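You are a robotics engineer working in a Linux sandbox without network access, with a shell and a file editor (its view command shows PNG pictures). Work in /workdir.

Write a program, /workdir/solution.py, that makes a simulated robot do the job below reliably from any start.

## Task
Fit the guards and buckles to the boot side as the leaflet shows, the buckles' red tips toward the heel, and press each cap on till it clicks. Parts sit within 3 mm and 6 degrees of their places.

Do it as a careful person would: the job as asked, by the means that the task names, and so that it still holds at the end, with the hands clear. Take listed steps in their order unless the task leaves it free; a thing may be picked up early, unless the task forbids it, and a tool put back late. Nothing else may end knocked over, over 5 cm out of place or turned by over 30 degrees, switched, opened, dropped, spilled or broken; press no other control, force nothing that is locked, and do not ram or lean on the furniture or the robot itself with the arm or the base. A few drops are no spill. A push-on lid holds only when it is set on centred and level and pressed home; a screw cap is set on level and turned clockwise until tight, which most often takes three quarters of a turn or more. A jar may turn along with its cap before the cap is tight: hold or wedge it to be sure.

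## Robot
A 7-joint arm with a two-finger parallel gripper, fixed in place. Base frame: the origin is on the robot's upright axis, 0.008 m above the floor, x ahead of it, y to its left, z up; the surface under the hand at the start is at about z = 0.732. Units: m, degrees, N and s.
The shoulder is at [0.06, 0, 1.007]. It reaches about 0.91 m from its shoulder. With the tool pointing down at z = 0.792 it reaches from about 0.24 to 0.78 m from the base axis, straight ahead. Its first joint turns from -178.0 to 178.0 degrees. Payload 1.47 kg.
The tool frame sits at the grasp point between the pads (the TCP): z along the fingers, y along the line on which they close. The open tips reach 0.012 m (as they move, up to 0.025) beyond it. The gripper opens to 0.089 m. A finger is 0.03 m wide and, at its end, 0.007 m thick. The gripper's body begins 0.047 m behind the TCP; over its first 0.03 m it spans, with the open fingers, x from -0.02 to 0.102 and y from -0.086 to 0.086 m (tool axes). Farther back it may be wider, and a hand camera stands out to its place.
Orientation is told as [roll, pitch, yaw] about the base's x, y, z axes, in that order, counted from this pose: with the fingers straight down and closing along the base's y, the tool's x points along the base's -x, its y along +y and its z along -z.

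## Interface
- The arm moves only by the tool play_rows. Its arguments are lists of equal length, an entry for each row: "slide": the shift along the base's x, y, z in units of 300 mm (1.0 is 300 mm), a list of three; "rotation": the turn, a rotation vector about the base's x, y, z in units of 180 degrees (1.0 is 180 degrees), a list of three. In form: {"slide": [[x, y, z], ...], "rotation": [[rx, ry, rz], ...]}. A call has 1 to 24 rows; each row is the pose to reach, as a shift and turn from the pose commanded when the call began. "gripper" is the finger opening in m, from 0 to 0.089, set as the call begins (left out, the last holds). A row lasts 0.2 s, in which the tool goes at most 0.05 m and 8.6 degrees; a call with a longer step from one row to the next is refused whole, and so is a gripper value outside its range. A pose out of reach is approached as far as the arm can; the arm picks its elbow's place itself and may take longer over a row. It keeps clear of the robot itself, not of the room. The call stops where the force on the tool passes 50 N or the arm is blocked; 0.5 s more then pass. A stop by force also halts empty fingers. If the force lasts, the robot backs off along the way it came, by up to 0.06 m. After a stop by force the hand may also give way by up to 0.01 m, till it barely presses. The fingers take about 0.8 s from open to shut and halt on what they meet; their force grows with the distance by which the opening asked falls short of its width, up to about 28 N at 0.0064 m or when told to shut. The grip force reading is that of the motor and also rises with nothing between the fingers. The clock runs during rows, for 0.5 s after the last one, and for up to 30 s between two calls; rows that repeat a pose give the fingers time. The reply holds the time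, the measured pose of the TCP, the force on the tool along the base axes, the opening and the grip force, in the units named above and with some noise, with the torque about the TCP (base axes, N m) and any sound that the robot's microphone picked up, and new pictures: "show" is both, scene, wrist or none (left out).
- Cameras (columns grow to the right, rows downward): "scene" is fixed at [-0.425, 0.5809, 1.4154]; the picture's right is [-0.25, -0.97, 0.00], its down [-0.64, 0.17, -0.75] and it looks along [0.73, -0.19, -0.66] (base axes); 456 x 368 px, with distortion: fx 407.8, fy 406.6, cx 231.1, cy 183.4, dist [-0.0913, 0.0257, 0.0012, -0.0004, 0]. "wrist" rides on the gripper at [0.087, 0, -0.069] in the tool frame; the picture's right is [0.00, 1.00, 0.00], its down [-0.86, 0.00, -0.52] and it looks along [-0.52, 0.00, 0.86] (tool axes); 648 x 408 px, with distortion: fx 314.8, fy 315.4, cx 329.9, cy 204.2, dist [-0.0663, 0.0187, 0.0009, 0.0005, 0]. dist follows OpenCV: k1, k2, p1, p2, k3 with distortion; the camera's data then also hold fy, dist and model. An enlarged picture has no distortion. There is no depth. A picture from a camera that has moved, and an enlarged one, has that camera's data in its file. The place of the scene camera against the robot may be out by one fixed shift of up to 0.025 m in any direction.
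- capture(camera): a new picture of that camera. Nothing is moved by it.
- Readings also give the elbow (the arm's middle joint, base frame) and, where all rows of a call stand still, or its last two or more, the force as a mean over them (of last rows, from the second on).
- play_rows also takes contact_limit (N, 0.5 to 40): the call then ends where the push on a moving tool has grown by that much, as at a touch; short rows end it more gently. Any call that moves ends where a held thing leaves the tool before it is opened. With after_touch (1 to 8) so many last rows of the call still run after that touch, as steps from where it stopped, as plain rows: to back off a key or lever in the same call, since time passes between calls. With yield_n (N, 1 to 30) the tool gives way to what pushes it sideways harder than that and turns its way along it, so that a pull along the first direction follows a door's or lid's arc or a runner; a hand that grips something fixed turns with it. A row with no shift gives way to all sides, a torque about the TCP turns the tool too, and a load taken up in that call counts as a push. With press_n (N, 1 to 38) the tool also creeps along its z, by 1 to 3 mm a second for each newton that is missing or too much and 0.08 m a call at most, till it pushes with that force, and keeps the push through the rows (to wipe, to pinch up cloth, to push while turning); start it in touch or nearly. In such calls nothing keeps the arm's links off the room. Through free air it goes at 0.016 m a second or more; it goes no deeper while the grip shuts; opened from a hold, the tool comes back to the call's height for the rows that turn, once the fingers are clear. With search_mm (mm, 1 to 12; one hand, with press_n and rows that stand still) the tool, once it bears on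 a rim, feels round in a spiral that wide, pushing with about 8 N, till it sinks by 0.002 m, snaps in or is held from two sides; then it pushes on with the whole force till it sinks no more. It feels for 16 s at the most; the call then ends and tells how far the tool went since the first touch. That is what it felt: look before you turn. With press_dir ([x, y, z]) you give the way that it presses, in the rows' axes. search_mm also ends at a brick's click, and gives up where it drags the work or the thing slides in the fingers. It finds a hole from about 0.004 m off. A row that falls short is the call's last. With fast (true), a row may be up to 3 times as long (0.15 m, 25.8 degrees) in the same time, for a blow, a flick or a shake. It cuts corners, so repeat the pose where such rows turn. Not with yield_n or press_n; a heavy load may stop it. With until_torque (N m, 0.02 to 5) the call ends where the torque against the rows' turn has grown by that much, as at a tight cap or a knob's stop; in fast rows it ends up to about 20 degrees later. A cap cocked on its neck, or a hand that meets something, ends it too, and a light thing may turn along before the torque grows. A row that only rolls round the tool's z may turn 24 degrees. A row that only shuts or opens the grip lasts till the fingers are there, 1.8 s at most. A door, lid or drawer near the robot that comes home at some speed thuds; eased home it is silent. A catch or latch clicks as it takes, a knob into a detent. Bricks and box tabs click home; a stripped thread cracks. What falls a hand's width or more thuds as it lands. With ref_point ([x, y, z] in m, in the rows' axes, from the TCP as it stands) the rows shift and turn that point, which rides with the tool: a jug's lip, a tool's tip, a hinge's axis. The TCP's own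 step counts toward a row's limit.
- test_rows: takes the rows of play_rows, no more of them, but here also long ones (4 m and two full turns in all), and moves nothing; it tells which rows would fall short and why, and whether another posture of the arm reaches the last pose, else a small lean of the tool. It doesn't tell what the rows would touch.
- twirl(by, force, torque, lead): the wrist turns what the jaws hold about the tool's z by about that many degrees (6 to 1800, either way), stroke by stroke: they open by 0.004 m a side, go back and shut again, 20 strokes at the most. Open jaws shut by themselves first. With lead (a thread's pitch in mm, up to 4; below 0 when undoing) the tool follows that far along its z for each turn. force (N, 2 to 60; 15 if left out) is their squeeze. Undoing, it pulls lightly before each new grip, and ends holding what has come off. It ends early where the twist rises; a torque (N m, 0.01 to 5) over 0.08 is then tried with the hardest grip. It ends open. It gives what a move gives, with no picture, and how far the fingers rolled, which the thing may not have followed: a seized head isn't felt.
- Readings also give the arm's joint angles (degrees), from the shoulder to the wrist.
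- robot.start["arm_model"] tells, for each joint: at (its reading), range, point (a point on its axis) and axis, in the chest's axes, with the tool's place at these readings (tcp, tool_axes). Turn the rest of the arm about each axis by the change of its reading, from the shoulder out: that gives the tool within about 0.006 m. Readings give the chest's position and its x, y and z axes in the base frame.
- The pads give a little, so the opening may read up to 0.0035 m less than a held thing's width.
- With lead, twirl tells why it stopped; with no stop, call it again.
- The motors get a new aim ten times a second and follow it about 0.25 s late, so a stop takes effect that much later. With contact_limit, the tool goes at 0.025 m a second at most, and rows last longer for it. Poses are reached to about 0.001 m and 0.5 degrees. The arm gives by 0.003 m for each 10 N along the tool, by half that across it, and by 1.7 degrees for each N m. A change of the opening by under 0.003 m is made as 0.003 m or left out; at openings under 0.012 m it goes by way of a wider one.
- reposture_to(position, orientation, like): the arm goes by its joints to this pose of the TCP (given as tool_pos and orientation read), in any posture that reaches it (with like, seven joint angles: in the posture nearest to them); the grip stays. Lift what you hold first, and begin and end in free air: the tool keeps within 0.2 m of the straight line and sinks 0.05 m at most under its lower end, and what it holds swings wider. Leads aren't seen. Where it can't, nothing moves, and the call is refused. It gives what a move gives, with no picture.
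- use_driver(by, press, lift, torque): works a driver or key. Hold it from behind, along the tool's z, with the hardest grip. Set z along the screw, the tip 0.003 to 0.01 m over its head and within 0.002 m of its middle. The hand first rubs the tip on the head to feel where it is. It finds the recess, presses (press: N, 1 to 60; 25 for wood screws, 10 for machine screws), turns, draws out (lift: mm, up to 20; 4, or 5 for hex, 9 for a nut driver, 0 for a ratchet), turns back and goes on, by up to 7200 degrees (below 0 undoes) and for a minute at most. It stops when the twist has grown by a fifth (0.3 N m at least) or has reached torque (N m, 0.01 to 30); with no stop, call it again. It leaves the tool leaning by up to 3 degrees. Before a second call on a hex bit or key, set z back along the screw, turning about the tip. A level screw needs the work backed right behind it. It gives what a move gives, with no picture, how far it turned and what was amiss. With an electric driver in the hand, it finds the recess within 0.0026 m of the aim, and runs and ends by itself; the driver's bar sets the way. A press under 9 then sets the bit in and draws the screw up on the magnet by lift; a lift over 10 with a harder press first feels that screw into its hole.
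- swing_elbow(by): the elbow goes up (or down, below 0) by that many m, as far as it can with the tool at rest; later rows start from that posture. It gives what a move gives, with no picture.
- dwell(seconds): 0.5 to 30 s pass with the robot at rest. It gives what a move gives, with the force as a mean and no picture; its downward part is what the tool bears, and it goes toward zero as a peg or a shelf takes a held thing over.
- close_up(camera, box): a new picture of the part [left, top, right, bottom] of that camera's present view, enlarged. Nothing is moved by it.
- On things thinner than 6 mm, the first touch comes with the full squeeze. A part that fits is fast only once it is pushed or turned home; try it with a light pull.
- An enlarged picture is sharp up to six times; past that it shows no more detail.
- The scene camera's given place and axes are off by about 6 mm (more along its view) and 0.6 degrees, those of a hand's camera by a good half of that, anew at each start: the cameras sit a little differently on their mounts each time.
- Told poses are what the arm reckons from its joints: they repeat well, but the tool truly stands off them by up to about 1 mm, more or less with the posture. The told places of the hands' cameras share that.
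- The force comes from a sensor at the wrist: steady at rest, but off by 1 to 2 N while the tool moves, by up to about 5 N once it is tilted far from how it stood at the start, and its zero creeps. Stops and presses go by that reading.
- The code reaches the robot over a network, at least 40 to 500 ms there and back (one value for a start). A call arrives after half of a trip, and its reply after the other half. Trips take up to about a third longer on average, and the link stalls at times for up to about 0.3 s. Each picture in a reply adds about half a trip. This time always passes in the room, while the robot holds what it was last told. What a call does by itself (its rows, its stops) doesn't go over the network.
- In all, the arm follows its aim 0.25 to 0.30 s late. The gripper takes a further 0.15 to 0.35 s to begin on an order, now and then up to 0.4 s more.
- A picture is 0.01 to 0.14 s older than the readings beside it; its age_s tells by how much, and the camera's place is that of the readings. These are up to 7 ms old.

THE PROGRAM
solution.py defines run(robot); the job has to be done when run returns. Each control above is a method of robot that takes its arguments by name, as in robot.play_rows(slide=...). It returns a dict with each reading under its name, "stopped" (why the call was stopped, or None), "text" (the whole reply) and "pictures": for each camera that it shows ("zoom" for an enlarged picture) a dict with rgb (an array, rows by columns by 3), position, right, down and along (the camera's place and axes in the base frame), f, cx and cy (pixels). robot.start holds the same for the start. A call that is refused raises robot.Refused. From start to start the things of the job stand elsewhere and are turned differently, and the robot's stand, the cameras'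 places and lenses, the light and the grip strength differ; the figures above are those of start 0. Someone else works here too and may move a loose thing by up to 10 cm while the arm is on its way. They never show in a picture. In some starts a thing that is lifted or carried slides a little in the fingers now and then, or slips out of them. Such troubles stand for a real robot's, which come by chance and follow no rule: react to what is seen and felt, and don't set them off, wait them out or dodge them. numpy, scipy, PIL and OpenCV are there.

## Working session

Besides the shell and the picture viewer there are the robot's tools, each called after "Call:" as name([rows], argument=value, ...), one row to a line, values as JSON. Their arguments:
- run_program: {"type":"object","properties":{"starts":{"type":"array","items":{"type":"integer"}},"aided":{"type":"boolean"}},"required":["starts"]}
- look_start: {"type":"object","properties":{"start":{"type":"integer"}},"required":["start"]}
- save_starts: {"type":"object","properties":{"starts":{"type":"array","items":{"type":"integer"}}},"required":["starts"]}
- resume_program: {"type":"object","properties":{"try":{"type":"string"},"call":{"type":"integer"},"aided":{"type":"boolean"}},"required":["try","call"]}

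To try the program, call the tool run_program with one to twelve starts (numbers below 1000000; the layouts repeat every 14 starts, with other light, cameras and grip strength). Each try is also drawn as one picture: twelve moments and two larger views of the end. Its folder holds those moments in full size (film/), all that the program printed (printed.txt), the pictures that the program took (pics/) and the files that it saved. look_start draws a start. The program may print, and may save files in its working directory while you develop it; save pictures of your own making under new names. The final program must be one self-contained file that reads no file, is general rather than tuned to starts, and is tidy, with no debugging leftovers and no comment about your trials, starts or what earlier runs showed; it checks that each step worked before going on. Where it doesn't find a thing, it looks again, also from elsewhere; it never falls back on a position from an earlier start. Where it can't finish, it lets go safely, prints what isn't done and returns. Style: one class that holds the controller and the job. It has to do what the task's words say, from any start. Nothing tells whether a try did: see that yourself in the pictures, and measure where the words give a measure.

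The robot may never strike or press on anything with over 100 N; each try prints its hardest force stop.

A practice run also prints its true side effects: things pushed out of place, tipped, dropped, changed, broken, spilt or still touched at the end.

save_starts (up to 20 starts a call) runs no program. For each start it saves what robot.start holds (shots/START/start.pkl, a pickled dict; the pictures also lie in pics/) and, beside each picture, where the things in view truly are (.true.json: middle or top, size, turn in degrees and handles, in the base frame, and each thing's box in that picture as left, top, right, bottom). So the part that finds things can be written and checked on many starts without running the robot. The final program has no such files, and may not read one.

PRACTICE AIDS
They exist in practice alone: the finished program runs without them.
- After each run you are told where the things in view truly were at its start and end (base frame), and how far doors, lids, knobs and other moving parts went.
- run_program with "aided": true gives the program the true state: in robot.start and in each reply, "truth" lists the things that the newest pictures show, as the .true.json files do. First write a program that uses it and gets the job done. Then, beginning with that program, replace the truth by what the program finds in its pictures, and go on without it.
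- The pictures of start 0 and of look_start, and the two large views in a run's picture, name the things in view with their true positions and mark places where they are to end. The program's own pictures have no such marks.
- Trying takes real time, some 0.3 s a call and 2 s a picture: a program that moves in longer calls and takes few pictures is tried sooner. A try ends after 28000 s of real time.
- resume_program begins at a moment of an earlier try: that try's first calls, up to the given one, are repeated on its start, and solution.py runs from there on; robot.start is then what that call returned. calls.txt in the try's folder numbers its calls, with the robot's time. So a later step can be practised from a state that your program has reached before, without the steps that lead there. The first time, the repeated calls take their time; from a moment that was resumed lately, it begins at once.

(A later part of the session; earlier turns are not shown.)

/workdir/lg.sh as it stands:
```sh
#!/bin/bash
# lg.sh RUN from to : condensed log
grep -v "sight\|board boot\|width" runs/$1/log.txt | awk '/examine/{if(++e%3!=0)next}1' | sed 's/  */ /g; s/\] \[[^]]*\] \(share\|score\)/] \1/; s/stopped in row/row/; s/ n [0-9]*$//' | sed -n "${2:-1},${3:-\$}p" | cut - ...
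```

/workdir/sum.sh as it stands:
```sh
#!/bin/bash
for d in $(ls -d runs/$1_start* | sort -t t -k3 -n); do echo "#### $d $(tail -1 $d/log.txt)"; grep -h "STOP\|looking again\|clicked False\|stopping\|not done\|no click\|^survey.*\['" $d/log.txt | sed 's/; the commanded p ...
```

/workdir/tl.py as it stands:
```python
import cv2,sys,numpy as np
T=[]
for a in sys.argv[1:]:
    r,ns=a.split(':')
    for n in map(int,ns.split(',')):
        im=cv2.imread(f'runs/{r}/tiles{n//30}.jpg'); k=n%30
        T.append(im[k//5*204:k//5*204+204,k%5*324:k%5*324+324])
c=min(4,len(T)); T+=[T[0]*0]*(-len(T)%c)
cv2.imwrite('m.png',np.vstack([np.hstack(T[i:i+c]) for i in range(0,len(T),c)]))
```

Call:
run_program(starts=[112,113,114,115,116,117,118,119,121,122,123,125])

```text
start 112: the program ran to its end; ended at 779 s after 556 calls; force stops 0; side effects: none; picture: runs/027_start112/film.png
truly, at the start (base frame, m): blue heel guard middle [0.04, 0.52, 0.746], turned -53.0 degrees; white toe slider middle [0.246, 0.7, 0.746], turned 112.0 degrees; lever buckle middle [0.118, 0.567, 0.746], turned -120.0 degrees; lever buckle middle [0.042, 0.699, 0.746], turned -154.0 degrees; lever buckle middle [0.186, 0.644, 0.746], turned -31.0 degrees; yellow ankle pad middle [0.664, 0.393, 0.743], turned -121.0 degrees; grey ankle disc middle [0.547, 0.366, 0.744], turned -57.0 degrees; brass rivet cap middle [0.455, 0.215, 0.748], turned -58.0 degrees; brass rivet cap middle [0.478, 0.179, 0.748], turned -58.0 degrees; brass rivet cap middle [0.501, 0.142, 0.748], turned -58.0 degrees; brass rivet cap middle [0.524, 0.106, 0.748], turned -58.0 degrees; brass rivet cap middle [0.491, 0.238, 0.748], turned -58.0 degrees; brass rivet cap middle [0.514, 0.202, 0.748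], turned -58.0 degrees; brass rivet cap middle [0.537, 0.165, 0.748], turned -58.0 degrees; brass rivet cap middle [0.56, 0.129, 0.748], turned -58.0 degrees; brass rivet cap middle [0.527, 0.261, 0.748], turned -58.0 degrees
truly, at the end (base frame, m): blue heel guard middle [0.168, 0.42, 0.764], turned -40.0 degrees; white toe slider middle [0.294, 0.311, 0.764], turned -40.0 degrees; lever buckle middle [0.338, 0.575, 0.764], turned -41.0 degrees; lever buckle middle [0.276, 0.502, 0.764], turned -40.0 degrees; lever buckle middle [0.307, 0.539, 0.764], turned -40.0 degrees; yellow ankle pad middle [0.669, 0.391, 0.743], turned -118.0 degrees; grey ankle disc middle [0.547, 0.366, 0.744], turned -57.0 degrees; brass rivet cap middle [0.266, 0.334, 0.766], turned -42.0 degrees; brass rivet cap middle [0.322, 0.287, 0.766], turned 137.0 degrees; red ankle cap middle [0.573, 0.188, 0.748], turned -58.0 degrees; leaflet middle [0.49, 0.711, 0.871], turned -41.0 degrees; green rivet tray middle [0.525, 0.184, 0.743], turned -58.0 degrees

start 113: the program ran to its end; ended at 722 s after 447 calls; force stops 0; side effects: none; picture: runs/027_start113/film.png
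truly, at the start (base frame, m): blue heel guard middle [0.116, 0.475, 0.744], turned -88.0 degrees; white toe slider middle [0.244, 0.716, 0.744], turned 166.0 degrees; lever buckle middle [0.302, 0.624, 0.744], turned 122.0 degrees; lever buckle middle [0.414, 0.493, 0.744], turned -151.0 degrees; lever buckle middle [0.22, 0.568, 0.744], turned -154.0 degrees; yellow ankle pad middle [0.676, 0.169, 0.741], turned 94.0 degrees; grey ankle disc middle [0.812, 0.158, 0.742], turned -76.0 degrees; brass rivet cap middle [0.532, 0.06, 0.746], turned -55.0 degrees; brass rivet cap middle [0.556, 0.025, 0.746], turned -55.0 degrees; brass rivet cap middle [0.581, -0.01, 0.746], turned -55.0 degrees; brass rivet cap middle [0.606, -0.045, 0.746], turned -55.0 degrees; brass rivet cap middle [0.567, 0.085, 0.746], turned -55.0 degrees; brass rivet cap middle [0.592, 0.05, 0.746], turned -55.0 degrees; brass rivet cap middle [0.616, 0.014, 0.746], turned -55.0 degrees; brass rivet cap middle [0.641, -0.021, 0.746], turned -55.0 degrees; brass rivet cap middle [0.602, 0.11, 0.746], turned -55.0 degrees
truly, at the end (base frame, m):

start 114: the program ran to its end; ended at 1399 s after 676 calls; force stops 0; side effects: none; picture: runs/027_start114/film.png
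truly, at the start (base frame, m): blue heel guard middle [0.124, 0.492, 0.747], turned 142.0 degrees; white toe slider middle [-0.073, 0.657, 0.747], turned -160.0 degrees; lever buckle middle [0.165, 0.546, 0.747], turned 129.0 degrees; lever buckle middle [0.053, 0.609, 0.747], turned -24.0 degrees; lever buckle middle [0.118, 0.68, 0.747], turned 1.0 degrees; yellow ankle pad middle [0.629, 0.373, 0.744], turned -68.0 degrees; grey ankle disc middle [0.657, 0.104, 0.745], turned 13.0 degrees; brass rivet cap middle [0.416, 0.093, 0.749], turned -69.0 degrees; brass rivet cap middle [0.432, 0.053, 0.749], turned -69.0 degrees; brass rivet cap middle [0.447, 0.013, 0.749], turned -69.0 degrees; brass rivet cap middle [0.463, -0.027, 0.749], turned -69.0 degrees; brass rivet cap middle [0.456, 0.109, 0.749], turned -69.0 degrees; brass rivet cap middle [0.472, 0.069, 0.749], turned -69.0 degrees; brass rivet cap middle [0.487, 0.029, 0.749], turned -69.0 degrees; brass rivet cap middle [0.503, -0.011, 0.749], turned -69.0 degrees; brass rivet cap middle [0.496, 0.125, 0.749], turned -69.0 degrees
truly, at the end (base frame, m): blue heel guard middle [0.18, 0.368, 0.765], turned 130.0 degrees; white toe slider middle [0.286, 0.239, 0.765], turned 130.0 degrees; lever buckle middle [0.375, 0.493, 0.765], turned -50.0 degrees; lever buckle middle [0.338, 0.462, 0.765], turned -49.0 degrees; lever buckle middle [0.301, 0.431, 0.765], turned -50.0 degrees; yellow ankle pad middle [0.252, 0.381, 0.762], turned 22.0 degrees; grey ankle disc middle [0.252, 0.382, 0.771], turned 73.0 degrees; brass rivet cap middle [0.263, 0.267, 0.766], turned 35.0 degrees; brass rivet cap middle [0.198, 0.347, 0.766], turned -159.0 degrees; brass rivet cap middle [0.32, 0.483, 0.766], turned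 81.0 degrees; brass rivet cap middle [0.283, 0.452, 0.766], turned -23.0 degrees; brass rivet cap middle [0.311, 0.21, 0.766], turned 141.0 degrees; brass rivet cap middle [0.357, 0.514, 0.766], turned -22.0 degrees; brass rivet cap middle [0.356, 0.44, 0.766], turned 156.0 degrees; brass rivet cap middle [0.319, 0.409, 0.766], turned 172.0 degrees; brass rivet cap middle [0.163, 0.388, 0.766], turned 171.0 degrees

start 115: the program ran to its end; ended at 941 s after 589 calls; force stops 0; side effects: none; picture: runs/027_start115/film.png
truly, at the start (base frame, m): blue heel guard middle [0.473, 0.35, 0.745], turned 176.0 degrees; white toe slider middle [0.563, 0.525, 0.745], turned -48.0 degrees; lever buckle middle [0.343, 0.215, 0.745], turned 94.0 degrees; lever buckle middle [0.318, 0.412, 0.745], turned 130.0 degrees; lever buckle middle [0.438, 0.49, 0.745], turned -66.0 degrees; yellow ankle pad middle [0.725, -0.193, 0.742], turned 17.0 degrees; grey ankle disc middle [0.851, -0.26, 0.743], turned 3.0 degrees; brass rivet cap middle [0.553, -0.197, 0.747], turned -84.0 degrees; brass rivet cap middle [0.557, -0.239, 0.747], turned -84.0 degrees; brass rivet cap middle [0.561, -0.282, 0.747], turned -84.0 degrees; brass rivet cap middle [0.565, -0.325, 0.747], turned -84.0 degrees; brass rivet cap middle [0.596, -0.192, 0.747], turned -84.0 degrees; brass rivet cap middle [0.6, -0.235, 0.747], turned -84.0 degrees; brass rivet cap middle [0.604, -0.278, 0.747], turned -84.0 degrees; brass rivet cap middle [0.608, -0.321, 0.747], turned -84.0 degrees; brass rivet cap middle [0.638, -0.188, 0.747], turned -84.0 degrees
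truly, at the end (base frame, m): blue heel guard middle [0.424, 0.143, 0.763], turned 105.0 degrees; white toe slider middle [0.464, -0.018, 0.763], turned -76.0 degrees; lever buckle middle [0.652, 0.173, 0.763], turned -76.0 degrees; lever buckle middle [0.606, 0.161, 0.763], turned -76.0 degrees; lever buckle middle [0.56, 0.149, 0.763], turned -75.0 degrees; yellow ankle pad middle [0.494, 0.126, 0.76], turned 48.0 degrees; grey ankle disc middle [0.494, 0.125, 0.769], turned 110.0 degrees; brass rivet cap middle [0.455, 0.017, 0.764], turned 65.0 degrees; brass rivet cap middle [0.43, 0.117, 0.764], turned 133.0 degrees; brass rivet cap middle [0.599, 0.188, 0.764], turned 94.0 degrees; brass rivet cap middle [0.552, 0.176, 0.764], turned -41.0 degrees; brass rivet cap middle [0.645, 0.2, 0.764], turned -51.0 degrees; brass rivet cap middle [0.613, 0.134, 0.764], turned 126.0 degrees; brass rivet cap middle [0.566, 0.122, 0.764], turned 142.0 degrees; brass rivet cap middle [0.416, 0.17, 0.764], turned 155.0 degrees; brass rivet cap middle [0.659, 0.146, 0.764], turned -11.0 degrees

start 116: the program ran to its end; ended at 777 s after 499 calls; force stops 0; side effects: none; picture: runs/027_start116/film.png
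truly, at the start (base frame, m): blue heel guard middle [0.065, 0.556, 0.737], turned 83.0 degrees; white toe slider middle [0.406, 0.694, 0.737], turned 106.0 degrees; lever buckle middle [0.168, 0.499, 0.737], turned 53.0 degrees; lever buckle middle [0.109, 0.634, 0.737], turned 124.0 degrees; lever buckle middle [0.088, 0.435, 0.737], turned -84.0 degrees; yellow ankle pad middle [0.619, 0.188, 0.734], turned -163.0 degrees; grey ankle disc middle [0.77, 0.134, 0.735], turned -64.0 degrees; brass rivet cap middle [0.47, 0.083, 0.739], turned -62.0 degrees; brass rivet cap middle [0.49, 0.045, 0.739], turned -62.0 degrees; brass rivet cap middle [0.51, 0.007, 0.739], turned -62.0 degrees; brass rivet cap middle [0.531, -0.031, 0.739], turned -62.0 degrees; brass rivet cap middle [0.508, 0.103, 0.739], turned -62.0 degrees; brass rivet cap middle [0.528, 0.065, 0.739], turned -62.0 degrees; brass rivet cap middle [0.548, 0.027, 0.739], turned -62.0 degrees; brass rivet cap middle [0.569, -0.011, 0.739], turned -62.0 degrees; brass rivet cap middle [0.545, 0.123, 0.739], turned -62.0 degrees
truly, at the end (base frame, m): blue heel guard middle [0.204, 0.359, 0.755], turned 128.0 degrees; white toe slider middle [0.304, 0.227, 0.755], turned 128.0 degrees; lever buckle middle [0.402, 0.477, 0.755], turned -52.0 degrees; lever buckle middle [0.327, 0.418, 0.755], turned -52.0 degrees; lever buckle middle [0.365, 0.447, 0.755], turned -52.0 degrees; yellow ankle pad middle [0.275, 0.371, 0.752], turned -132.0 degrees; grey ankle disc middle [0.275, 0.371, 0.761], turned -64.0 degrees; brass rivet cap middle [0.282, 0.256, 0.757], turned 23.0 degrees; brass rivet cap middle [0.22, 0.338, 0.757], turned -167.0 degrees; brass rivet cap middle [0.347, 0.469, 0.757], turned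 59.0 degrees; brass rivet cap middle [0.309, 0.44, 0.757], turned 25.0 degrees; brass rivet cap middle [0.328, 0.197, 0.757], turned 136.0 degrees; brass rivet cap middle [0.385, 0.499, 0.757], turned 163.0 degrees; brass rivet cap middle [0.382, 0.425, 0.757], turned 148.0 degrees; brass rivet cap middle [0.344, 0.395, 0.757], turned 163.0 degrees; brass rivet cap middle [0.187, 0.381, 0.757], turned 162.0 degrees

start 117: the program ran to its end; ended at 1348 s after 522 calls; force stops 0; side effects: none; picture: runs/027_start117/film.png
truly, at the start (base frame, m): blue heel guard middle [0.553, 0.26, 0.748], turned -115.0 degrees; white toe slider middle [0.65, 0.386, 0.748], turned 87.0 degrees; lever buckle middle [0.599, 0.175, 0.749], turned 86.0 degrees; lever buckle middle [0.497, 0.187, 0.749], turned -33.0 degrees; lever buckle middle [0.359, 0.214, 0.749], turned -104.0 degrees; yellow ankle pad middle [0.637, -0.304, 0.745], turned 61.0 degrees; grey ankle disc middle [0.5, -0.369, 0.746], turned -21.0 degrees; brass rivet cap middle [0.335, -0.275, 0.751], turned -123.0 degrees; brass rivet cap middle [0.312, -0.311, 0.751], turned -123.0 degrees; brass rivet cap middle [0.289, -0.347, 0.751], turned -123.0 degrees; brass rivet cap middle [0.266, -0.383, 0.751], turned -123.0 degrees; brass rivet cap middle [0.371, -0.298, 0.751], turned -123.0 degrees; brass rivet cap middle [0.348, -0.334, 0.751], turned -123.0 degrees; brass rivet cap middle [0.325, -0.37, 0.751], turned -123.0 degrees; brass rivet cap middle [0.302, -0.407, 0.751], turned -123.0 degrees; brass rivet cap middle [0.408, -0.321, 0.751], turned -123.0 degrees
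truly, at the end (base frame, m): white toe slider middle [0.343, -0.079, 0.766], turned 77.0 degrees; lever buckle middle [0.576, 0.138, 0.752], turned -12.0 degrees; lever buckle middle [0.598, 0.004, 0.767], turned -103.0 degrees; lever buckle middle [0.552, 0.014, 0.767], turned -104.0 degrees; yellow ankle pad middle [0.637, -0.304, 0.745], turned 61.0 degrees; grey ankle disc middle [0.5, -0.369, 0.746], turned -21.0 degrees; brass rivet cap middle [0.289, -0.347, 0.751], turned -123.0 degrees; brass rivet cap middle [0.266, -0.383, 0.751], turned -123.0 degrees; brass rivet cap middle [0.334, -0.114, 0.768], turned 87.0 degrees; brass rivet cap middle [0.348, -0.334, 0.751], turned -123.0 degrees; brass rivet cap middle [0.325, -0.37, 0.751], turned -123.0 degrees; brass rivet cap middle [0.302, -0.407, 0.751], turned -123.0 degrees; brass rivet cap middle [0.384, -0.357, 0.751], turned -123.0 degrees; red ankle cap middle [0.361, -0.394, 0.751], turned -123.0 degrees; green rivet tray middle [0.337, -0.352, 0.746], turned -123.0 degrees; black cone dish middle [0.324, -0.644, 0.75], turned -103.0 degrees

start 118: the program ran to its end; ended at 735 s after 519 calls; force stops 0; side effects: none; picture: runs/027_start118/film.png
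truly, at the start (base frame, m): blue heel guard middle [0.097, 0.533, 0.744], turned -149.0 degrees; white toe slider middle [0.246, 0.716, 0.744], turned -47.0 degrees; lever buckle middle [0.215, 0.43, 0.744], turned 85.0 degrees; lever buckle middle [0.064, 0.608, 0.744], turned -14.0 degrees; lever buckle middle [0.279, 0.568, 0.744], turned 8.0 degrees; yellow ankle pad middle [0.758, -0.013, 0.741], turned -19.0 degrees; grey ankle disc middle [0.593, 0.197, 0.742], turned -86.0 degrees; brass rivet cap middle [0.414, 0.036, 0.746], turned -47.0 degrees; brass rivet cap middle [0.443, 0.005, 0.746], turned -47.0 degrees; brass rivet cap middle [0.473, -0.026, 0.746], turned -47.0 degrees; brass rivet cap middle [0.502, -0.057, 0.746], turned -47.0 degrees; brass rivet cap middle [0.445, 0.066, 0.746], turned -47.0 degrees; brass rivet cap middle [0.475, 0.035, 0.746], turned -47.0 degrees; brass rivet cap middle [0.504, 0.003, 0.746], turned -47.0 degrees; brass rivet cap middle [0.534, -0.028, 0.746], turned -47.0 degrees; brass rivet cap middle [0.476, 0.095, 0.746], turned -47.0 degrees
truly, at the end (base frame, m): blue heel guard middle [0.259, 0.318, 0.762], turned 127.0 degrees; white toe slider middle [0.358, 0.184, 0.762], turned -53.0 degrees; lever buckle middle [0.458, 0.432, 0.762], turned -53.0 degrees; lever buckle middle [0.382, 0.375, 0.762], turned -53.0 degrees; lever buckle middle [0.42, 0.404, 0.762], turned -53.0 degrees; grey ankle disc middle [0.33, 0.329, 0.768], turned -55.0 degrees; brass rivet cap middle [0.242, 0.34, 0.764], turned 59.0 degrees; brass rivet cap middle [0.475, 0.41, 0.764], turned -166.0 degrees; brass rivet cap middle [0.437, 0.381, 0.764], turned 177.0 degrees; brass rivet cap middle [0.399, 0.352, 0.764], turned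 162.0 degrees; brass rivet cap middle [0.38, 0.154, 0.764], turned 140.0 degrees; brass rivet cap middle [0.442, 0.455, 0.764], turned 179.0 degrees; brass rivet cap middle [0.403, 0.426, 0.764], turned 179.0 degrees; brass rivet cap middle [0.365, 0.397, 0.764], turned -1.0 degrees; brass rivet cap middle [0.335, 0.214, 0.764], turned 150.0 degrees; brass rivet cap middle [0.274, 0.297, 0.764], turned -37.0 degrees

start 119: the program ran to its end; ended at 909 s after 632 calls; force stops 0; side effects: none; picture: runs/027_start119/film.png
truly, at the start (base frame, m): blue heel guard middle [0.123, 0.552, 0.74], turned 168.0 degrees; white toe slider middle [0.18, 0.442, 0.74], turned 117.0 degrees; lever buckle middle [0.289, 0.612, 0.741], turned -98.0 degrees; lever buckle middle [0.205, 0.688, 0.741], turned -59.0 degrees; lever buckle middle [0.318, 0.497, 0.741], turned -83.0 degrees; yellow ankle pad middle [0.689, 0.284, 0.737], turned -35.0 degrees; grey ankle disc middle [0.874, 0.239, 0.738], turned -79.0 degrees; brass rivet cap middle [0.55, 0.105, 0.742], turned -63.0 degrees; brass rivet cap middle [0.569, 0.067, 0.742], turned -63.0 degrees; brass rivet cap middle [0.588, 0.029, 0.742], turned -63.0 degrees; brass rivet cap middle [0.607, -0.01, 0.742], turned -63.0 degrees; brass rivet cap middle [0.588, 0.125, 0.742], turned -63.0 degrees; brass rivet cap middle [0.607, 0.086, 0.742], turned -63.0 degrees; brass rivet cap middle [0.627, 0.048, 0.742], turned -63.0 degrees; brass rivet cap middle [0.646, 0.009, 0.742], turned -63.0 degrees; brass rivet cap middle [0.627, 0.144, 0.742], turned -63.0 degrees
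truly, at the end (base frame, m): blue heel guard middle [0.329, 0.331, 0.758], turned 134.0 degrees; white toe slider middle [0.442, 0.21, 0.758], turned 134.0 degrees; lever buckle middle [0.479, 0.435, 0.759], turned -46.0 degrees; lever buckle middle [0.444, 0.402, 0.759], turned -47.0 degrees; lever buckle middle [0.514, 0.468, 0.759], turned -46.0 degrees; yellow ankle pad middle [0.398, 0.35, 0.755], turned -18.0 degrees; grey ankle disc middle [0.398, 0.35, 0.764], turned -21.0 degrees; brass rivet cap middle [0.417, 0.236, 0.76], turned 125.0 degrees; brass rivet cap middle [0.347, 0.312, 0.76], turned 162.0 degrees; brass rivet cap middle [0.46, 0.455, 0.76], turned -144.0 degrees; brass rivet cap middle [0.425, 0.422, 0.76], turned 43.0 degrees; brass rivet cap middle [0.468, 0.183, 0.76], turned 132.0 degrees; brass rivet cap middle [0.494, 0.489, 0.76], turned -33.0 degrees; brass rivet cap middle [0.498, 0.415, 0.76], turned 161.0 degrees; brass rivet cap middle [0.464, 0.382, 0.76], turned 159.0 degrees; brass rivet cap middle [0.309, 0.351, 0.76], turned 175.0 degrees

start 121: the program ran to its end; ended at 1175 s after 738 calls; force stops 0; side effects: none; picture: runs/027_start121/film.png
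truly, at the start (base frame, m): blue heel guard middle [0.113, 0.529, 0.745], turned -159.0 degrees; white toe slider middle [0.244, 0.609, 0.745], turned -172.0 degrees; lever buckle middle [0.416, 0.655, 0.746], turned 16.0 degrees; lever buckle middle [0.237, 0.486, 0.746], turned -53.0 degrees; lever buckle middle [0.17, 0.424, 0.746], turned 139.0 degrees; yellow ankle pad middle [0.616, 0.151, 0.742], turned -121.0 degrees; grey ankle disc middle [0.711, 0.035, 0.743], turned 128.0 degrees; brass rivet cap middle [0.467, 0.001, 0.747], turned -54.0 degrees; brass rivet cap middle [0.492, -0.034, 0.747], turned -54.0 degrees; brass rivet cap middle [0.517, -0.068, 0.747], turned -54.0 degrees; brass rivet cap middle [0.542, -0.103, 0.747], turned -54.0 degrees; brass rivet cap middle [0.502, 0.026, 0.747], turned -54.0 degrees; brass rivet cap middle [0.527, -0.008, 0.747], turned -54.0 degrees; brass rivet cap middle [0.552, -0.043, 0.747], turned -54.0 degrees; brass rivet cap middle [0.577, -0.078, 0.747], turned -54.0 degrees; brass rivet cap middle [0.536, 0.052, 0.747], turned -54.0 degrees
truly, at the end (base frame, m): blue heel guard middle [0.273, 0.299, 0.763], turned 128.0 degrees; white toe slider middle [0.375, 0.167, 0.763], turned 128.0 degrees; lever buckle middle [0.394, 0.359, 0.764], turned -52.0 degrees; lever buckle middle [0.47, 0.418, 0.764], turned -52.0 degrees; lever buckle middle [0.432, 0.389, 0.764], turned -52.0 degrees; yellow ankle pad middle [0.344, 0.311, 0.76], turned -86.0 degrees; grey ankle disc middle [0.344, 0.311, 0.769], turned 173.0 degrees; brass rivet cap middle [0.255, 0.32, 0.765], turned 66.0 degrees; brass rivet cap middle [0.487, 0.396, 0.765], turned -174.0 degrees; brass rivet cap middle [0.449, 0.366, 0.765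], turned -175.0 degrees; brass rivet cap middle [0.412, 0.336, 0.765], turned 170.0 degrees; brass rivet cap middle [0.452, 0.44, 0.765], turned -11.0 degrees; brass rivet cap middle [0.415, 0.41, 0.765], turned 172.0 degrees; brass rivet cap middle [0.377, 0.38, 0.765], turned 8.0 degrees; brass rivet cap middle [0.352, 0.196, 0.765], turned -17.0 degrees; brass rivet cap middle [0.289, 0.278, 0.765], turned 126.0 degrees

start 122: the program ran to its end; ended at 763 s after 458 calls; force stops 0; side effects: none; picture: runs/027_start122/film.png
truly, at the start (base frame, m): blue heel guard middle [0.365, 0.317, 0.738], turned -81.0 degrees; white toe slider middle [0.513, 0.326, 0.738], turned -35.0 degrees; lever buckle middle [0.477, 0.45, 0.739], turned 0.0 degrees; lever buckle middle [0.369, 0.448, 0.739], turned 80.0 degrees; lever buckle middle [0.528, 0.538, 0.739], turned -4.0 degrees; yellow ankle pad middle [0.53, -0.097, 0.735], turned 131.0 degrees; grey ankle disc middle [0.683, -0.226, 0.736], turned 52.0 degrees; brass rivet cap middle [0.339, -0.119, 0.74], turned -88.0 degrees; brass rivet cap middle [0.34, -0.162, 0.74], turned -88.0 degrees; brass rivet cap middle [0.342, -0.205, 0.74], turned -88.0 degrees; brass rivet cap middle [0.343, -0.248, 0.74], turned -88.0 degrees; brass rivet cap middle [0.382, -0.117, 0.74], turned -88.0 degrees; brass rivet cap middle [0.383, -0.16, 0.74], turned -88.0 degrees; brass rivet cap middle [0.385, -0.203, 0.74], turned -88.0 degrees; brass rivet cap middle [0.386, -0.246, 0.74], turned -88.0 degrees; brass rivet cap middle [0.424, -0.115, 0.74], turned -88.0 degrees
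truly, at the end (base frame, m): blue heel guard middle [0.332, 0.194, 0.756], turned -85.0 degrees; white toe slider middle [0.347, 0.027, 0.756], turned -84.0 degrees; lever buckle middle [0.515, 0.183, 0.757], turned -84.0 degrees; lever buckle middle [0.563, 0.187, 0.757], turned -84.0 degrees; lever buckle middle [0.467, 0.178, 0.757], turned -85.0 degrees; yellow ankle pad middle [0.399, 0.165, 0.753], turned 161.0 degrees; grey ankle disc middle [0.399, 0.165, 0.762], turned 97.0 degrees; brass rivet cap middle [0.329, 0.22, 0.758], turned 32.0 degrees; brass rivet cap middle [0.565, 0.159, 0.758], turned 153.0 degrees; brass rivet cap middle [0.518, 0.155, 0.758], turned 153.0 degrees; brass rivet cap middle [0.47, 0.15, 0.758], turned 135.0 degrees; brass rivet cap middle [0.351, -0.01, 0.758], turned 93.0 degrees; brass rivet cap middle [0.56, 0.215, 0.758], turned 138.0 degrees; brass rivet cap middle [0.512, 0.21, 0.758], turned 152.0 degrees; brass rivet cap middle [0.464, 0.206, 0.758], turned -43.0 degrees; brass rivet cap middle [0.344, 0.064, 0.758], turned 108.0 degrees

start 123: the program ran to its end; ended at 773 s after 450 calls; force stops 0; side effects: none; picture: runs/027_start123/film.png
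truly, at the start (base frame, m): blue heel guard middle [0.358, 0.345, 0.754], turned 172.0 degrees; white toe slider middle [0.504, 0.179, 0.754], turned 172.0 degrees; lever buckle middle [0.469, 0.302, 0.755], turned -179.0 degrees; lever buckle middle [0.477, 0.41, 0.755], turned 169.0 degrees; lever buckle middle [0.574, 0.33, 0.755], turned -166.0 degrees; yellow ankle pad middle [0.574, -0.464, 0.751], turned -87.0 degrees; grey ankle disc middle [0.349, -0.495, 0.752], turned -134.0 degrees; brass rivet cap middle [0.428, -0.244, 0.757], turned -97.0 degrees; brass rivet cap middle [0.423, -0.287, 0.757], turned -97.0 degrees; brass rivet cap middle [0.417, -0.329, 0.757], turned -97.0 degrees; brass rivet cap middle [0.412, -0.372, 0.757], turned -97.0 degrees; brass rivet cap middle [0.471, -0.249, 0.757], turned -97.0 degrees; brass rivet cap middle [0.465, -0.292, 0.757], turned -97.0 degrees; brass rivet cap middle [0.46, -0.335, 0.757], turned -97.0 degrees; brass rivet cap middle [0.455, -0.377, 0.757], turned -97.0 degrees; brass rivet cap middle [0.513, -0.255, 0.757], turned -97.0 degrees
truly, at the end (base frame, m): blue heel guard middle [0.351, 0.059, 0.772], turned 93.0 degrees; white toe slider middle [0.359, -0.108, 0.772], turned 93.0 degrees; lever buckle middle [0.581, 0.043, 0.773], turned -86.0 degrees; lever buckle middle [0.485, 0.037, 0.773], turned -87.0 degrees; lever buckle middle [0.533, 0.04, 0.773], turned -87.0 degrees; yellow ankle pad middle [0.416, 0.028, 0.769], turned -43.0 degrees; grey ankle disc middle [0.416, 0.028, 0.778], turned -75.0 degrees; brass rivet cap middle [0.357, -0.071, 0.774], turned 22.0 degrees; brass rivet cap middle [0.352, 0.032, 0.774], turned 158.0 degrees; brass rivet cap middle [0.531, 0.068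, 0.774], turned 23.0 degrees; brass rivet cap middle [0.483, 0.066, 0.774], turned -9.0 degrees; brass rivet cap middle [0.361, -0.145, 0.774], turned 96.0 degrees; brass rivet cap middle [0.579, 0.071, 0.774], turned 118.0 degrees; brass rivet cap middle [0.534, 0.013, 0.774], turned 115.0 degrees; brass rivet cap middle [0.486, 0.01, 0.774], turned 127.0 degrees; brass rivet cap middle [0.348, 0.086, 0.774], turned 130.0 degrees

start 125: the program ran to its end; ended at 716 s after 509 calls; force stops 0; side effects: none; picture: runs/027_start125/film.png
truly, at the start (base frame, m): blue heel guard middle [0.39, 0.582, 0.754], turned 167.0 degrees; white toe slider middle [0.617, 0.388, 0.754], turned 7.0 degrees; lever buckle middle [0.301, 0.416, 0.754], turned -16.0 degrees; lever buckle middle [0.489, 0.449, 0.754], turned 46.0 degrees; lever buckle middle [0.584, 0.557, 0.754], turned -16.0 degrees; yellow ankle pad middle [0.604, -0.149, 0.751], turned -153.0 degrees; grey ankle disc middle [0.782, -0.183, 0.752], turned -75.0 degrees; brass rivet cap middle [0.404, -0.142, 0.756], turned -111.0 degrees; brass rivet cap middle [0.389, -0.182, 0.756], turned -111.0 degrees; brass rivet cap middle [0.374, -0.222, 0.756], turned -111.0 degrees; brass rivet cap middle [0.358, -0.263, 0.756], turned -111.0 degrees; brass rivet cap middle [0.445, -0.157, 0.756], turned -111.0 degrees; brass rivet cap middle [0.429, -0.198, 0.756], turned -111.0 degrees; brass rivet cap middle [0.414, -0.238, 0.756], turned -111.0 degrees; brass rivet cap middle [0.398, -0.278, 0.756], turned -111.0 degrees; brass rivet cap middle [0.485, -0.173, 0.756], turned -111.0 degrees
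truly, at the end (base frame, m): blue heel guard middle [0.334, 0.21, 0.772], turned 95.0 degrees; white toe slider middle [0.349, 0.044, 0.772], turned -85.0 degrees; lever buckle middle [0.564, 0.203, 0.772], turned -85.0 degrees; lever buckle middle [0.517, 0.198, 0.772], turned -84.0 degrees; lever buckle middle [0.469, 0.194, 0.772], turned -85.0 degrees; yellow ankle pad middle [0.4, 0.181, 0.769], turned 62.0 degrees; grey ankle disc middle [0.4, 0.181, 0.778], turned 150.0 degrees; brass rivet cap middle [0.344, 0.081, 0.773], turned 79.0 degrees; brass rivet cap middle [0.331, 0.237, 0.773], turned 55.0 degrees; brass rivet cap middle [0.513, 0.226, 0.773], turned 39.0 degrees; brass rivet cap middle [0.466, 0.222, 0.773], turned -5.0 degrees; brass rivet cap middle [0.351, 0.007, 0.773], turned 101.0 degrees; brass rivet cap middle [0.561, 0.231, 0.773], turned 115.0 degrees; brass rivet cap middle [0.519, 0.171, 0.773], turned 117.0 degrees; brass rivet cap middle [0.471, 0.166, 0.773], turned 129.0 degrees; brass rivet cap middle [0.336, 0.183, 0.773], turned 84.0 degrees
```

```bash
cd /workdir; ./sum.sh 027 | grep -v "not done"; grep -c "   put" runs/027*/log.txt | sed 's/.*start//; s/.log.txt//' | tr '\n' ' '; grep "elbow True" runs/027*/log.txt
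```

```text
#### runs/027_start112 DONE xxxxxxxxxxxxxxx---
the yellow ankle pad isn't where it was; looking again
   STOP 600.5 row 3: the held thing left the tool 42.9 None [348.78 240.11  33.48]
the yellow ankle pad isn't where it was; looking again
the yellow ankle pad isn't where it was; looking again
the yellow ankle pad isn't where it was; looking again
stopping: the yellow ankle pad isn't where it was
#### runs/027_start113 DONE xxxxxxxxx---------
   STOP 444.0 row 8: the held thing left the tool 4.8 None [-42.87 164.88  61.64]
the brass cap slipped out of the fingers; looking again
the fingers missed the brass cap; looking again
the fingers missed the brass cap; looking again
the buckle has left its seat; looking again
stopping: the fingers missed the brass cap
#### runs/027_start114 DONE xxxxxxxxxxxxxxxxxx
survey 400.8 17 ['white toe slider']
no white toe slider was found; looking again
the fingers missed the buckle; looking again
the grey ankle disc isn't where it was; looking again
#### runs/027_start115 DONE xxxxxxxxxxxxxxxxxx
the white toe slider isn't where it was; looking again
#### runs/027_start116 DONE xxxxxxxxxxxxxxxxxx
   STOP 677.6 row 1: the held thing left the tool 46.699999999999996 None [496.5  243.99  15.68]
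the fingers missed the grey ankle disc; looking again
#### runs/027_start117 DONE xxxxxxxx----------
   STOP 353.1 row 11: the held thing left the tool 11.299999999999999 None [-109.54  104.18   61.56]
the buckle slipped out of the fingers; looking again
survey 552.1 9 ['buckle']
no buckle was found; looking again
survey 770.4 9 ['buckle']
no buckle was found; looking again
survey 1013.8 9 ['buckle']
no buckle was found; looking again
survey 1322.7 9 ['buckle']
stopping: no buckle was found
#### runs/027_start118 DONE xxxxxxxxxxxxxxxxxx
#### runs/027_start119 DONE xxxxxxxxxxxxxxxxxx
the fingers missed the blue heel guard; looking again
   STOP 332.0 row 1: the held thing left the tool 2.0 None [ -0.82 -63.43  39.07]
the brass cap slipped out of the fingers; looking again
   STOP 561.3 row 11: the held thing left the tool 4.0 None [147.48  25.61  61.9 ]
the brass cap slipped out of the fingers; looking again
   STOP 847.6 row 9: the held thing left the tool 47.199999999999996 None [48.73 34.19 62.61]
the grey ankle disc slipped out of the fingers; looking again
#### runs/027_start121 DONE xxxxxxxxxxxxxxxxxx
   STOP 123.5 row 18: the held thing left the tool 4.0 None [177.45 -46.51  62.02]
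the brass cap slipped out of the fingers; looking again
the fingers missed the brass cap; looking again
the fingers missed the brass cap; looking again
   STOP 509.2 row 22: the held thing left the tool 3.2 None [ 89.   -57.83  61.74]
the brass cap slipped out of the fingers; looking again
#### runs/027_start122 DONE xxxxxxxxxxxxxxxxxx
#### runs/027_start123 DONE xxxxxxxxxxxxxxxxxx
#### runs/027_start125 DONE xxxxxxxxxxxxxxxxxx
   STOP 619.4 row 3: the held thing left the tool 44.3 None [ 0.56  0.39 23.63]
112:6 113:2 114:1 115:3 116:2 117:0 118:2 119:2 121:6 122:0 123:0 125:3 
```

```bash
cd /workdir && ./lg.sh 027_start112 | grep -A28 "seat 15" | head -36;  echo; ./lg.sh 027_start113 | grep -A60 "slipped" | grep -v "measure [ygr]\|-1[34].[0-9 ]*\] 0"| head -44
```

```text
== call 409 seat 15 yellow ankle pad 539.9
pick yellow ankle pad 539.9 [150. -20. -0.] [ -0.52 0. -24.13] 66 16.4
 [96] c411 measure yellow ankle pad: at [358.9 239.3 -18.3] 0 lean 0 d [-0.8 -1. -0.6] score 0.96
 down [-0.12 0.06 0.03] [25.8, 64.7, 2.0, 52.0, 20.5, 62.2, 88.2] None
 dwell [ 0.83 -1.43 3.51 -0.25 -0. 0.13] [25.8, 64.5, 2.0, 51.9, 20.4, 62.3, 88.0]
 dwell [-0.56 1.5 -3.34 0.37 0.1 -0.09] [25.8, 60.7, 1.7, 51.1, 20.0, 66.8, 89.7]
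 [97] c420 held yellow ankle pad: at [139.9 105. 39.9] -90 lean 12 d [-4.8 -0.7 5.5] score 0.04
 put [0.13 0.01 2.19] 0 20 [0.1, 0.3, 0.7] [39.2, 47.5, 16.7, 78.2, -11.3, 76.3, 8.4]
pick yellow ankle pad 568.2 [-90. 0. -0.] [ 0. -0. -19.09] 66 6.4
 [98] c428 measure yellow ankle pad: at [140.9 102.6 -3. ] -90 lean 0 d [-2.6 0.9 -0. ] score 0.00
 [101] c434 examine yellow ankle pad: at [141.3 99.5 4.5] 103 lean 48 d [ 1.3 -0.5 -2.5] score 0.00
the yellow ankle pad isn't where it was; looking again
 [102] c437 measure yellow ankle pad: at [358.5 241.4 -17.8] 0 lean 0 d [0.4 0.7 0.3] score 0.96
 [103] c438 measure red cap: at [424.1 25.6 -13.3] 0 lean 1 d [0.2 0.7 0.7] share 0.37 score 0.69
 [104] c439 measure grey ankle disc: at [358.2 240.8 -18.3] 0 lean 1 d [-0.3 1.6 -0.3] score 0.30
 [105] c440 measure grey ankle disc: at [288.7 143.5 -17.5] 0 lean 0 d [ 1.2 -0.1 0.5] score 0.59
survey 588.2 3 []
== call 440 seat 15 yellow ankle pad 588.2
pick yellow ankle pad 588.2 [ -0. -20. 0.] [ -0.52 -0. -24.13] 66 16.5
 [106] c442 measure yellow ankle pad: at [356.4 241. -18.1] 0 lean 0 d [-2.1 -0.5 -0.4] score 0.95
 down [ 0.47 0.04 -0.21] [31.1, 65.7, 17.7, 51.6, -39.8, 65.6, -83.5] None
 dwell [ 1.44 0.55 2.95 0.24 -0. -0.16] [30.9, 65.0, 17.7, 52.6, -39.9, 65.1, -83.1]
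 STOP 600.5 row 3: the held thing left the tool; the commanded pose is now the measured one 42.9 None [348.78 240.11 33.48]
 [107] c450 held yellow ankle pad: at [139.2 99.7 42.9] -90 lean 4 d [-0.1 -1.4 9. ] score 0.05
 put [-0.6 0.2 2.14] 0 20 [0.1, 0.4, 0.8] [40.5, 46.7, 14.6, 79.1, -9.6, 75.3, 7.4]
pick yellow ankle pad 615.4 [-90. 0. -0.] [ 0. -0. -19.09] 66 6.4
 [108] c458 measure yellow ankle pad: at [140.1 103.3 -3. ] -94 lean 0 d [-3.3 0.1 -0. ] score 0.00
 [111] c464 examine yellow ankle pad: at [139.7 99.5 3.9] 101 lean 45 d [-0.3 -0.5 -3.1] score 0.00
the yellow ankle pad isn't where it was; looking again
 [112] c467 measure yellow ankle pad: at [360. 241.3 -17.9] 0 lean 0 d [0.7 0.3 0.1] score 0.96
 [113] c468 measure red cap: at [423.8 25.7 -13.3] 1 lean 1 d [0.1 0.5 0.7] share 0.37 score 0.69
 [114] c469 measure grey ankle disc: at [359.6 240.4 -18.4] -4 lean 1 d [ 0.7 0.6 -0.3] score 0.31
 [115] c470 measure grey ankle disc: at [288.6 143.4 -17.6] 0 lean 0 d [ 1.3 -0.3 0.3] score 0.54
survey 635.9 3 []
== call 470 seat 15 yellow ankle pad 635.9
pick yellow ankle pad 635.9 [ -0. -20. 0.] [ -0.52 0. -24.13] 66 16.5

the brass cap slipped out of the fingers; looking again
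 [85] c294 measure brass cap: at [-50.9 158.5 -0.1] 0 lean 0 d [ 0.4 0.3 -0.1] share 0.63 score 0.60
 [86] c298 measure brass cap: at [-103.4 -98.4 -3. ] 0 lean 0 d [ 2.9 0.6 -0. ] share 0.03 score 0.05
 [89] c304 examine brass cap: at [-48.5 157.6 9.9] -76 lean 178 d [ 2.8 -0.5 -0.1] score 0.63
survey 474.0 9 []
== call 304 seat 9 brass cap 474.0
 [90] c306 measure buckle: at [ -4.1 165.4 0.1] 0 lean 0 d [1.9 0.4 0.1] score 0.63
pick brass cap 485.7 [ 5. -20. -0.] [ -0.52 0. -26.43] 27.0 16.5
 [91] c308 measure brass cap: at [-48.5 156.6 9.6] 117 lean 179 d [0.4 0.9 0.3] share 0.55 score 0.61
 down [ 0.33 -0.21 -0.85] [16.9, 50.4, 50.1, 92.9, -60.7, 71.6, -44.9] None
 dwell [ 0.13 1.87 2.1 -0.01 0.2 -0.03] [16.9, 50.5, 50.2, 92.4, -60.3, 71.8, -45.4]
the fingers missed the brass cap; looking again
 [97] c322 measure brass cap: at [332.9 74.9 -13.8] 1 lean 0 d [ 0.5 -0.8 0.2] share 0.52 score 0.80
 elbow False [-58.8, 19.7, 98.9, 127.9, -23.2, 57.7, -74.3] [34.7, -2.4, 0.9, 128.5, 0.2, 54.1, -92.5]
 [101] c330 measure brass cap: at [-46.4 153.8 0.1] -4 lean 0 d [0.3 0.6 0.1] share 0.41 score 0.34
 [104] c339 examine brass cap: at [-45.4 153.2 10. ] 135 lean 170 d [ 1.4 -0. -0. ] score 0.63
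survey 528.5 9 []
== call 339 seat 9 brass cap 528.5
 [105] c341 measure buckle: at [ -4.1 165.8 0.7] 0 lean 0 d [1.9 0.8 0.7] score 0.63
pick brass cap 540.4 [ 26. -20. -0.] [ -0.52 0. -26.43] 27.0 17.2
 [106] c343 measure brass cap: at [-45.7 152. 9.7] 128 lean 171 d [-0.7 -1. 0.1] share 0.51 score 0.56
 down [-0.19 0.03 -0.07] [14.7, 43.4, 47.0, 102.8, -62.1, 59.8, -60.4] None
the fingers missed the brass cap; looking again
 [116] c362 measure brass cap: at [-43.7 152.3 0. ] 1 lean 0 d [ 0.4 -0. 0. ] share 0.23 score 0.29
 elbow False [-70.3, 9.0, 107.7, 128.7, -10.5, 54.4, -84.2] [29.4, -2.5, 6.2, 128.7, 0.2, 53.9, -92.4]
 [119] c373 examine brass cap: at [-42. 151.4 10.4] 24 lean 164 d [ 2.1 -0.9 0.4] score 0.64
survey 585.1 9 []
== call 373 seat 9 brass cap 585.1
 [120] c375 measure buckle: at [ -3.3 165.9 0.6] 0 lean 0 d [2.7 0.9 0.6] score 0.59
 [121] c378 measure buckle: at [ -3.6 166.3 0.3] 0 lean 0 d [2.4 1.3 0.3] score 0.59
the buckle has left its seat; looking again
 [124] c384 measure brass cap: at [373.1 -12.6 -13.9] -1 lean 0 d [-2.3 1.8 0.1] share 0.53 score 0.77
```

```bash
cd /workdir && grep -A150 -m1 slipped runs/027_start117/log.txt | grep buckle | sed 's/  */ /g; s/\] \[[^]]*\] \(share\|score\)/] \1/' | awk '/examine/{if(++e%3!=0)next}1' | head -16; echo; grep -B400 -m1 "^survey" runs/027_start114/log.txt | grep slider | sed 's/  */ /g; s/\] \[[^]]*\] \(share\|score\)/] \1/' | grep "at \[-4" | head; grep -A3 "pick white" runs/027_start114/log.txt
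```

```text
the buckle slipped out of the fingers; looking again
 [102] c256 sight buckle: at [-36.9 -65.8 0. ] -10 lean 0 d [20.7 7.4 0. ] score 0.25 n 259
 [107] c271 examine buckle: at [-139.3 111.9 -6.6] 91 lean 90 d [-14.5 12. 1.4] score 0.23 n 267
 [110] c279 examine buckle: at [-35.2 -69. -1.7] -179 lean 25 d [ 1.7 -3.2 -11.7] score 0.13 n 239
 [113] c285 examine buckle: at [-32.6 -67.5 3.1] -179 lean 12 d [-20.5 9.1 -6.9] score 0.11 n 259
 [114] c287 sight buckle: at [-17.2 -64.7 0. ] -5 lean 0 d [-11.8 8.9 0. ] score 0.26 n 256
 [114] c287 sight buckle: at [-36.1 -64.5 0. ] 180 lean 0 d [20.7 8.9 0. ] score 0.28 n 258
 [116] c293 examine buckle: at [432.2 58.8 -4.8] -176 lean 88 d [10.3 26.4 -0.8] score 0.05 n 173
 [119] c303 examine buckle: at [428.3 11.2 -17.3] -106 lean 21 d [ -2. -3.2 -13.3] score 0.02 n 254
survey 552.1 9 ['buckle']
== call 303 seat 8 buckle 552.1
no buckle was found; looking again
 [130] c318 sight buckle: at [-38.1 -65.8 0. ] -10 lean 0 d [20.7 7.4 0. ] score 0.26 n 259
 [135] c333 examine buckle: at [429.2 54.8 -17.7] 161 lean 27 d [ 6.7 22.1 -13.7] score 0.04 n 254
 [138] c341 examine buckle: at [-35.7 -69.1 -2.5] -179 lean 23 d [ 2.4 -3.3 -12.5] score 0.13 n 252
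 [141] c347 examine buckle: at [-36.3 -68.5 1.3] 180 lean 12 d [-24.5 9.7 -8.7] score 0.13 n 232

 [33] c46 sight white toe slider: at [-427.5 -94.8 -18. ] 75 lean 0 d [ -5.5 -11. 0. ] score 0.26 n 235
 [44] c65 sight white toe slider: at [-418.4 -72. -18. ] 70 lean 0 d [-1.8 -1.8 0. ] score 0.32 n 331
pick white toe slider 539.4 [70.  0.  0.] [ -0.     0.   -20.09] 36 7.2
  [107] c183 measure white toe slider: at [-420.1  -74.1  -16.9] 70 lean 1 d [-0.1  0.5  0.2] [-1.1 -0.3  0. ] score 0.62 n 365
   down [-0.02 -0.34 -0.2 ] [71.2, 67.4, 54.6, 67.5, -53.5, 69.6, -75.3] None
   width 21.8 [-0.1, 0.4, -0.1]
```

```bash
cd /workdir && python3 tl.py 027_start113:87,88,91,106,120,121 027_start117:105,106,107 027_start114:107; grep -B400 -m1 "^survey" runs/027_start114/log.txt | grep "examine" | sed 's/  */ /g; s/\] \[[^]]*\] \(share\|score\)/] \1/' | awk '/examine/{if(++e%3!=0)next}1'; grep -h "pick" runs/02[67]*/log.txt | grep -v " -\?0\. *-\?0\.\] \[" | cut -c1-100 | head -30
```

```text
 [37] c54 examine brass cap: at [381.1 -31.9 -13.4] -1 lean 0 d [-2.4 3.2 -9.4] score 0.75 n 112
 [40] c60 examine white toe slider: at [-173.7 38.7 -18.6] -179 lean 4 d [ -1.8 -0.5 -10.6] score 0.13 n 378
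 [49] c74 examine white toe slider: at [-157.4 -25. -17.2] -165 lean 1 d [ 0.1 -1.4 -9.2] score 0.08 n 344
 [52] c80 examine white toe slider: at [-97.7 -9.7 8.8] 95 lean 98 d [-5.7 8. 1.8] score 0.06 n 338
 [56] c89 examine white toe slider: at [-101.1 138.4 -11.8] 89 lean 19 d [-12.6 20.9 -18.8] score 0.03 n 352
 [59] c95 examine white toe slider: at [317.8 -75.1 -10.3] 108 lean 104 d [ 22.5 -16.3 -6.3] score 0.07 n 193
 [63] c105 examine white toe slider: at [441.7 156. -17.1] -178 lean 60 d [-12.1 39.4 -9.1] score 0.02 n 339
 [66] c111 examine white toe slider: at [215.6 301.9 -22.6] 119 lean 40 d [ -1.9 18.2 -14.6] score 0.02 n 339
 [69] c119 examine white toe slider: at [212.2 -70.8 -11.2] 90 lean 23 d [ 6.6 6.9 -18.2] score 0.06 n 334
 [72] c125 examine white toe slider: at [-309.6 -12.1 -17.3] -153 lean 3 d [-16.2 -7.7 -9.3] score 0.12 n 341
pick white toe slider 61.0 [-62.   5.   0.] [  2.26  -0.   -19.08] 64 50.2
pick buckle 353.8 [-10. -20.   0.] [ -0.9   -0.   -27.57] 34.5 44.7
pick grey ankle disc 964.7 [-105.   35.    0.] [ 11.59   0.   -20.03] 70 64.8
pick white toe slider 133.1 [-111.   25.   -0.] [ 11.24   0.   -19.22] 64 60.0
pick grey ankle disc 804.9 [135. -20.  -0.] [ -0.52   0.   -23.47] 70 16.5
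pick white toe slider 58.6 [-174.  -20.   -0.] [ -0.04   0.   -25.21] 36 19.2
pick grey ankle disc 789.1 [-90.  50.  -0.] [ 11.42   0.   -20.71] 70 72.8
pick blue heel guard 80.6 [-179.  -20.   -0.] [ -0.04   0.   -25.07] 42 28.8
pick buckle 414.5 [-57.  15.   0.] [  6.99   0.   -22.07] 34.5 54.7
pick buckle 345.6 [ 68. -20.  -0.] [ -0.04   0.   -25.22] 34.5 26.0
pick grey ankle disc 920.9 [135. -20.   0.] [ -0.52  -0.   -23.47] 70 16.6
pick buckle 310.5 [-22.  15.   0.] [  6.99   0.   -21.67] 47 59.5
pick white toe slider 42.9 [153. -20.  -0.] [ -0.04  -0.   -25.21] 36 34.4
pick yellow ankle pad 539.9 [150. -20.  -0.] [ -0.52   0.   -24.13] 66 16.4
pick yellow ankle pad 588.2 [ -0. -20.   0.] [ -0.52  -0.   -24.13] 66 16.5
pick yellow ankle pad 635.9 [ -0. -20.   0.] [ -0.52   0.   -24.13] 66 16.5
pick yellow ankle pad 683.2 [ -0. -20.   0.] [ -0.52  -0.   -24.13] 66 16.5
pick yellow ankle pad 732.7 [ -0. -20.   0.] [ -0.52   0.   -24.13] 66 16.5
pick white toe slider 45.9 [-51.  10.   0.] [  4.63  -0.   -19.74] 64 52.8
pick white toe slider 64.5 [-51.  10.   0.] [  4.63   0.   -19.74] 64 52.9
pick buckle 335.6 [172.  -5.  -0.] [ -2.26  -0.   -20.8 ] 47 50.4
pick brass cap 485.7 [  5. -20.  -0.] [ -0.52   0.   -26.43] 27.0 16.5
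pick brass cap 540.4 [ 26. -20.  -0.] [ -0.52   0.   -26.43] 27.0 17.2
pick brass cap 685.7 [ 22. -20.  -0.] [ -0.52  -0.   -26.43] 27.0 33.9
pick brass cap 698.4 [ 22. -20.  -0.] [ -1.38   0.   -28.78] 27.0 44.7
pick buckle 979.6 [-38.  15.  -0.] [  6.99  -0.   -21.67] 47 59.3
pick white toe slider 126.2 [-62.   5.  -0.] [  2.26   0.   -19.08] 64 50.3
pick buckle 497.3 [-10. -20.  -0.] [ -0.9    0.   -27.57] 34.5 44.6
pick grey ankle disc 832.3 [-120.   35.   -0.] [ 11.59  -0.   -20.03] 70 65.3
pick grey ankle disc 851.0 [-107.   35.   -0.] [ 11.59   0.   -20.03] 70 64.7
```

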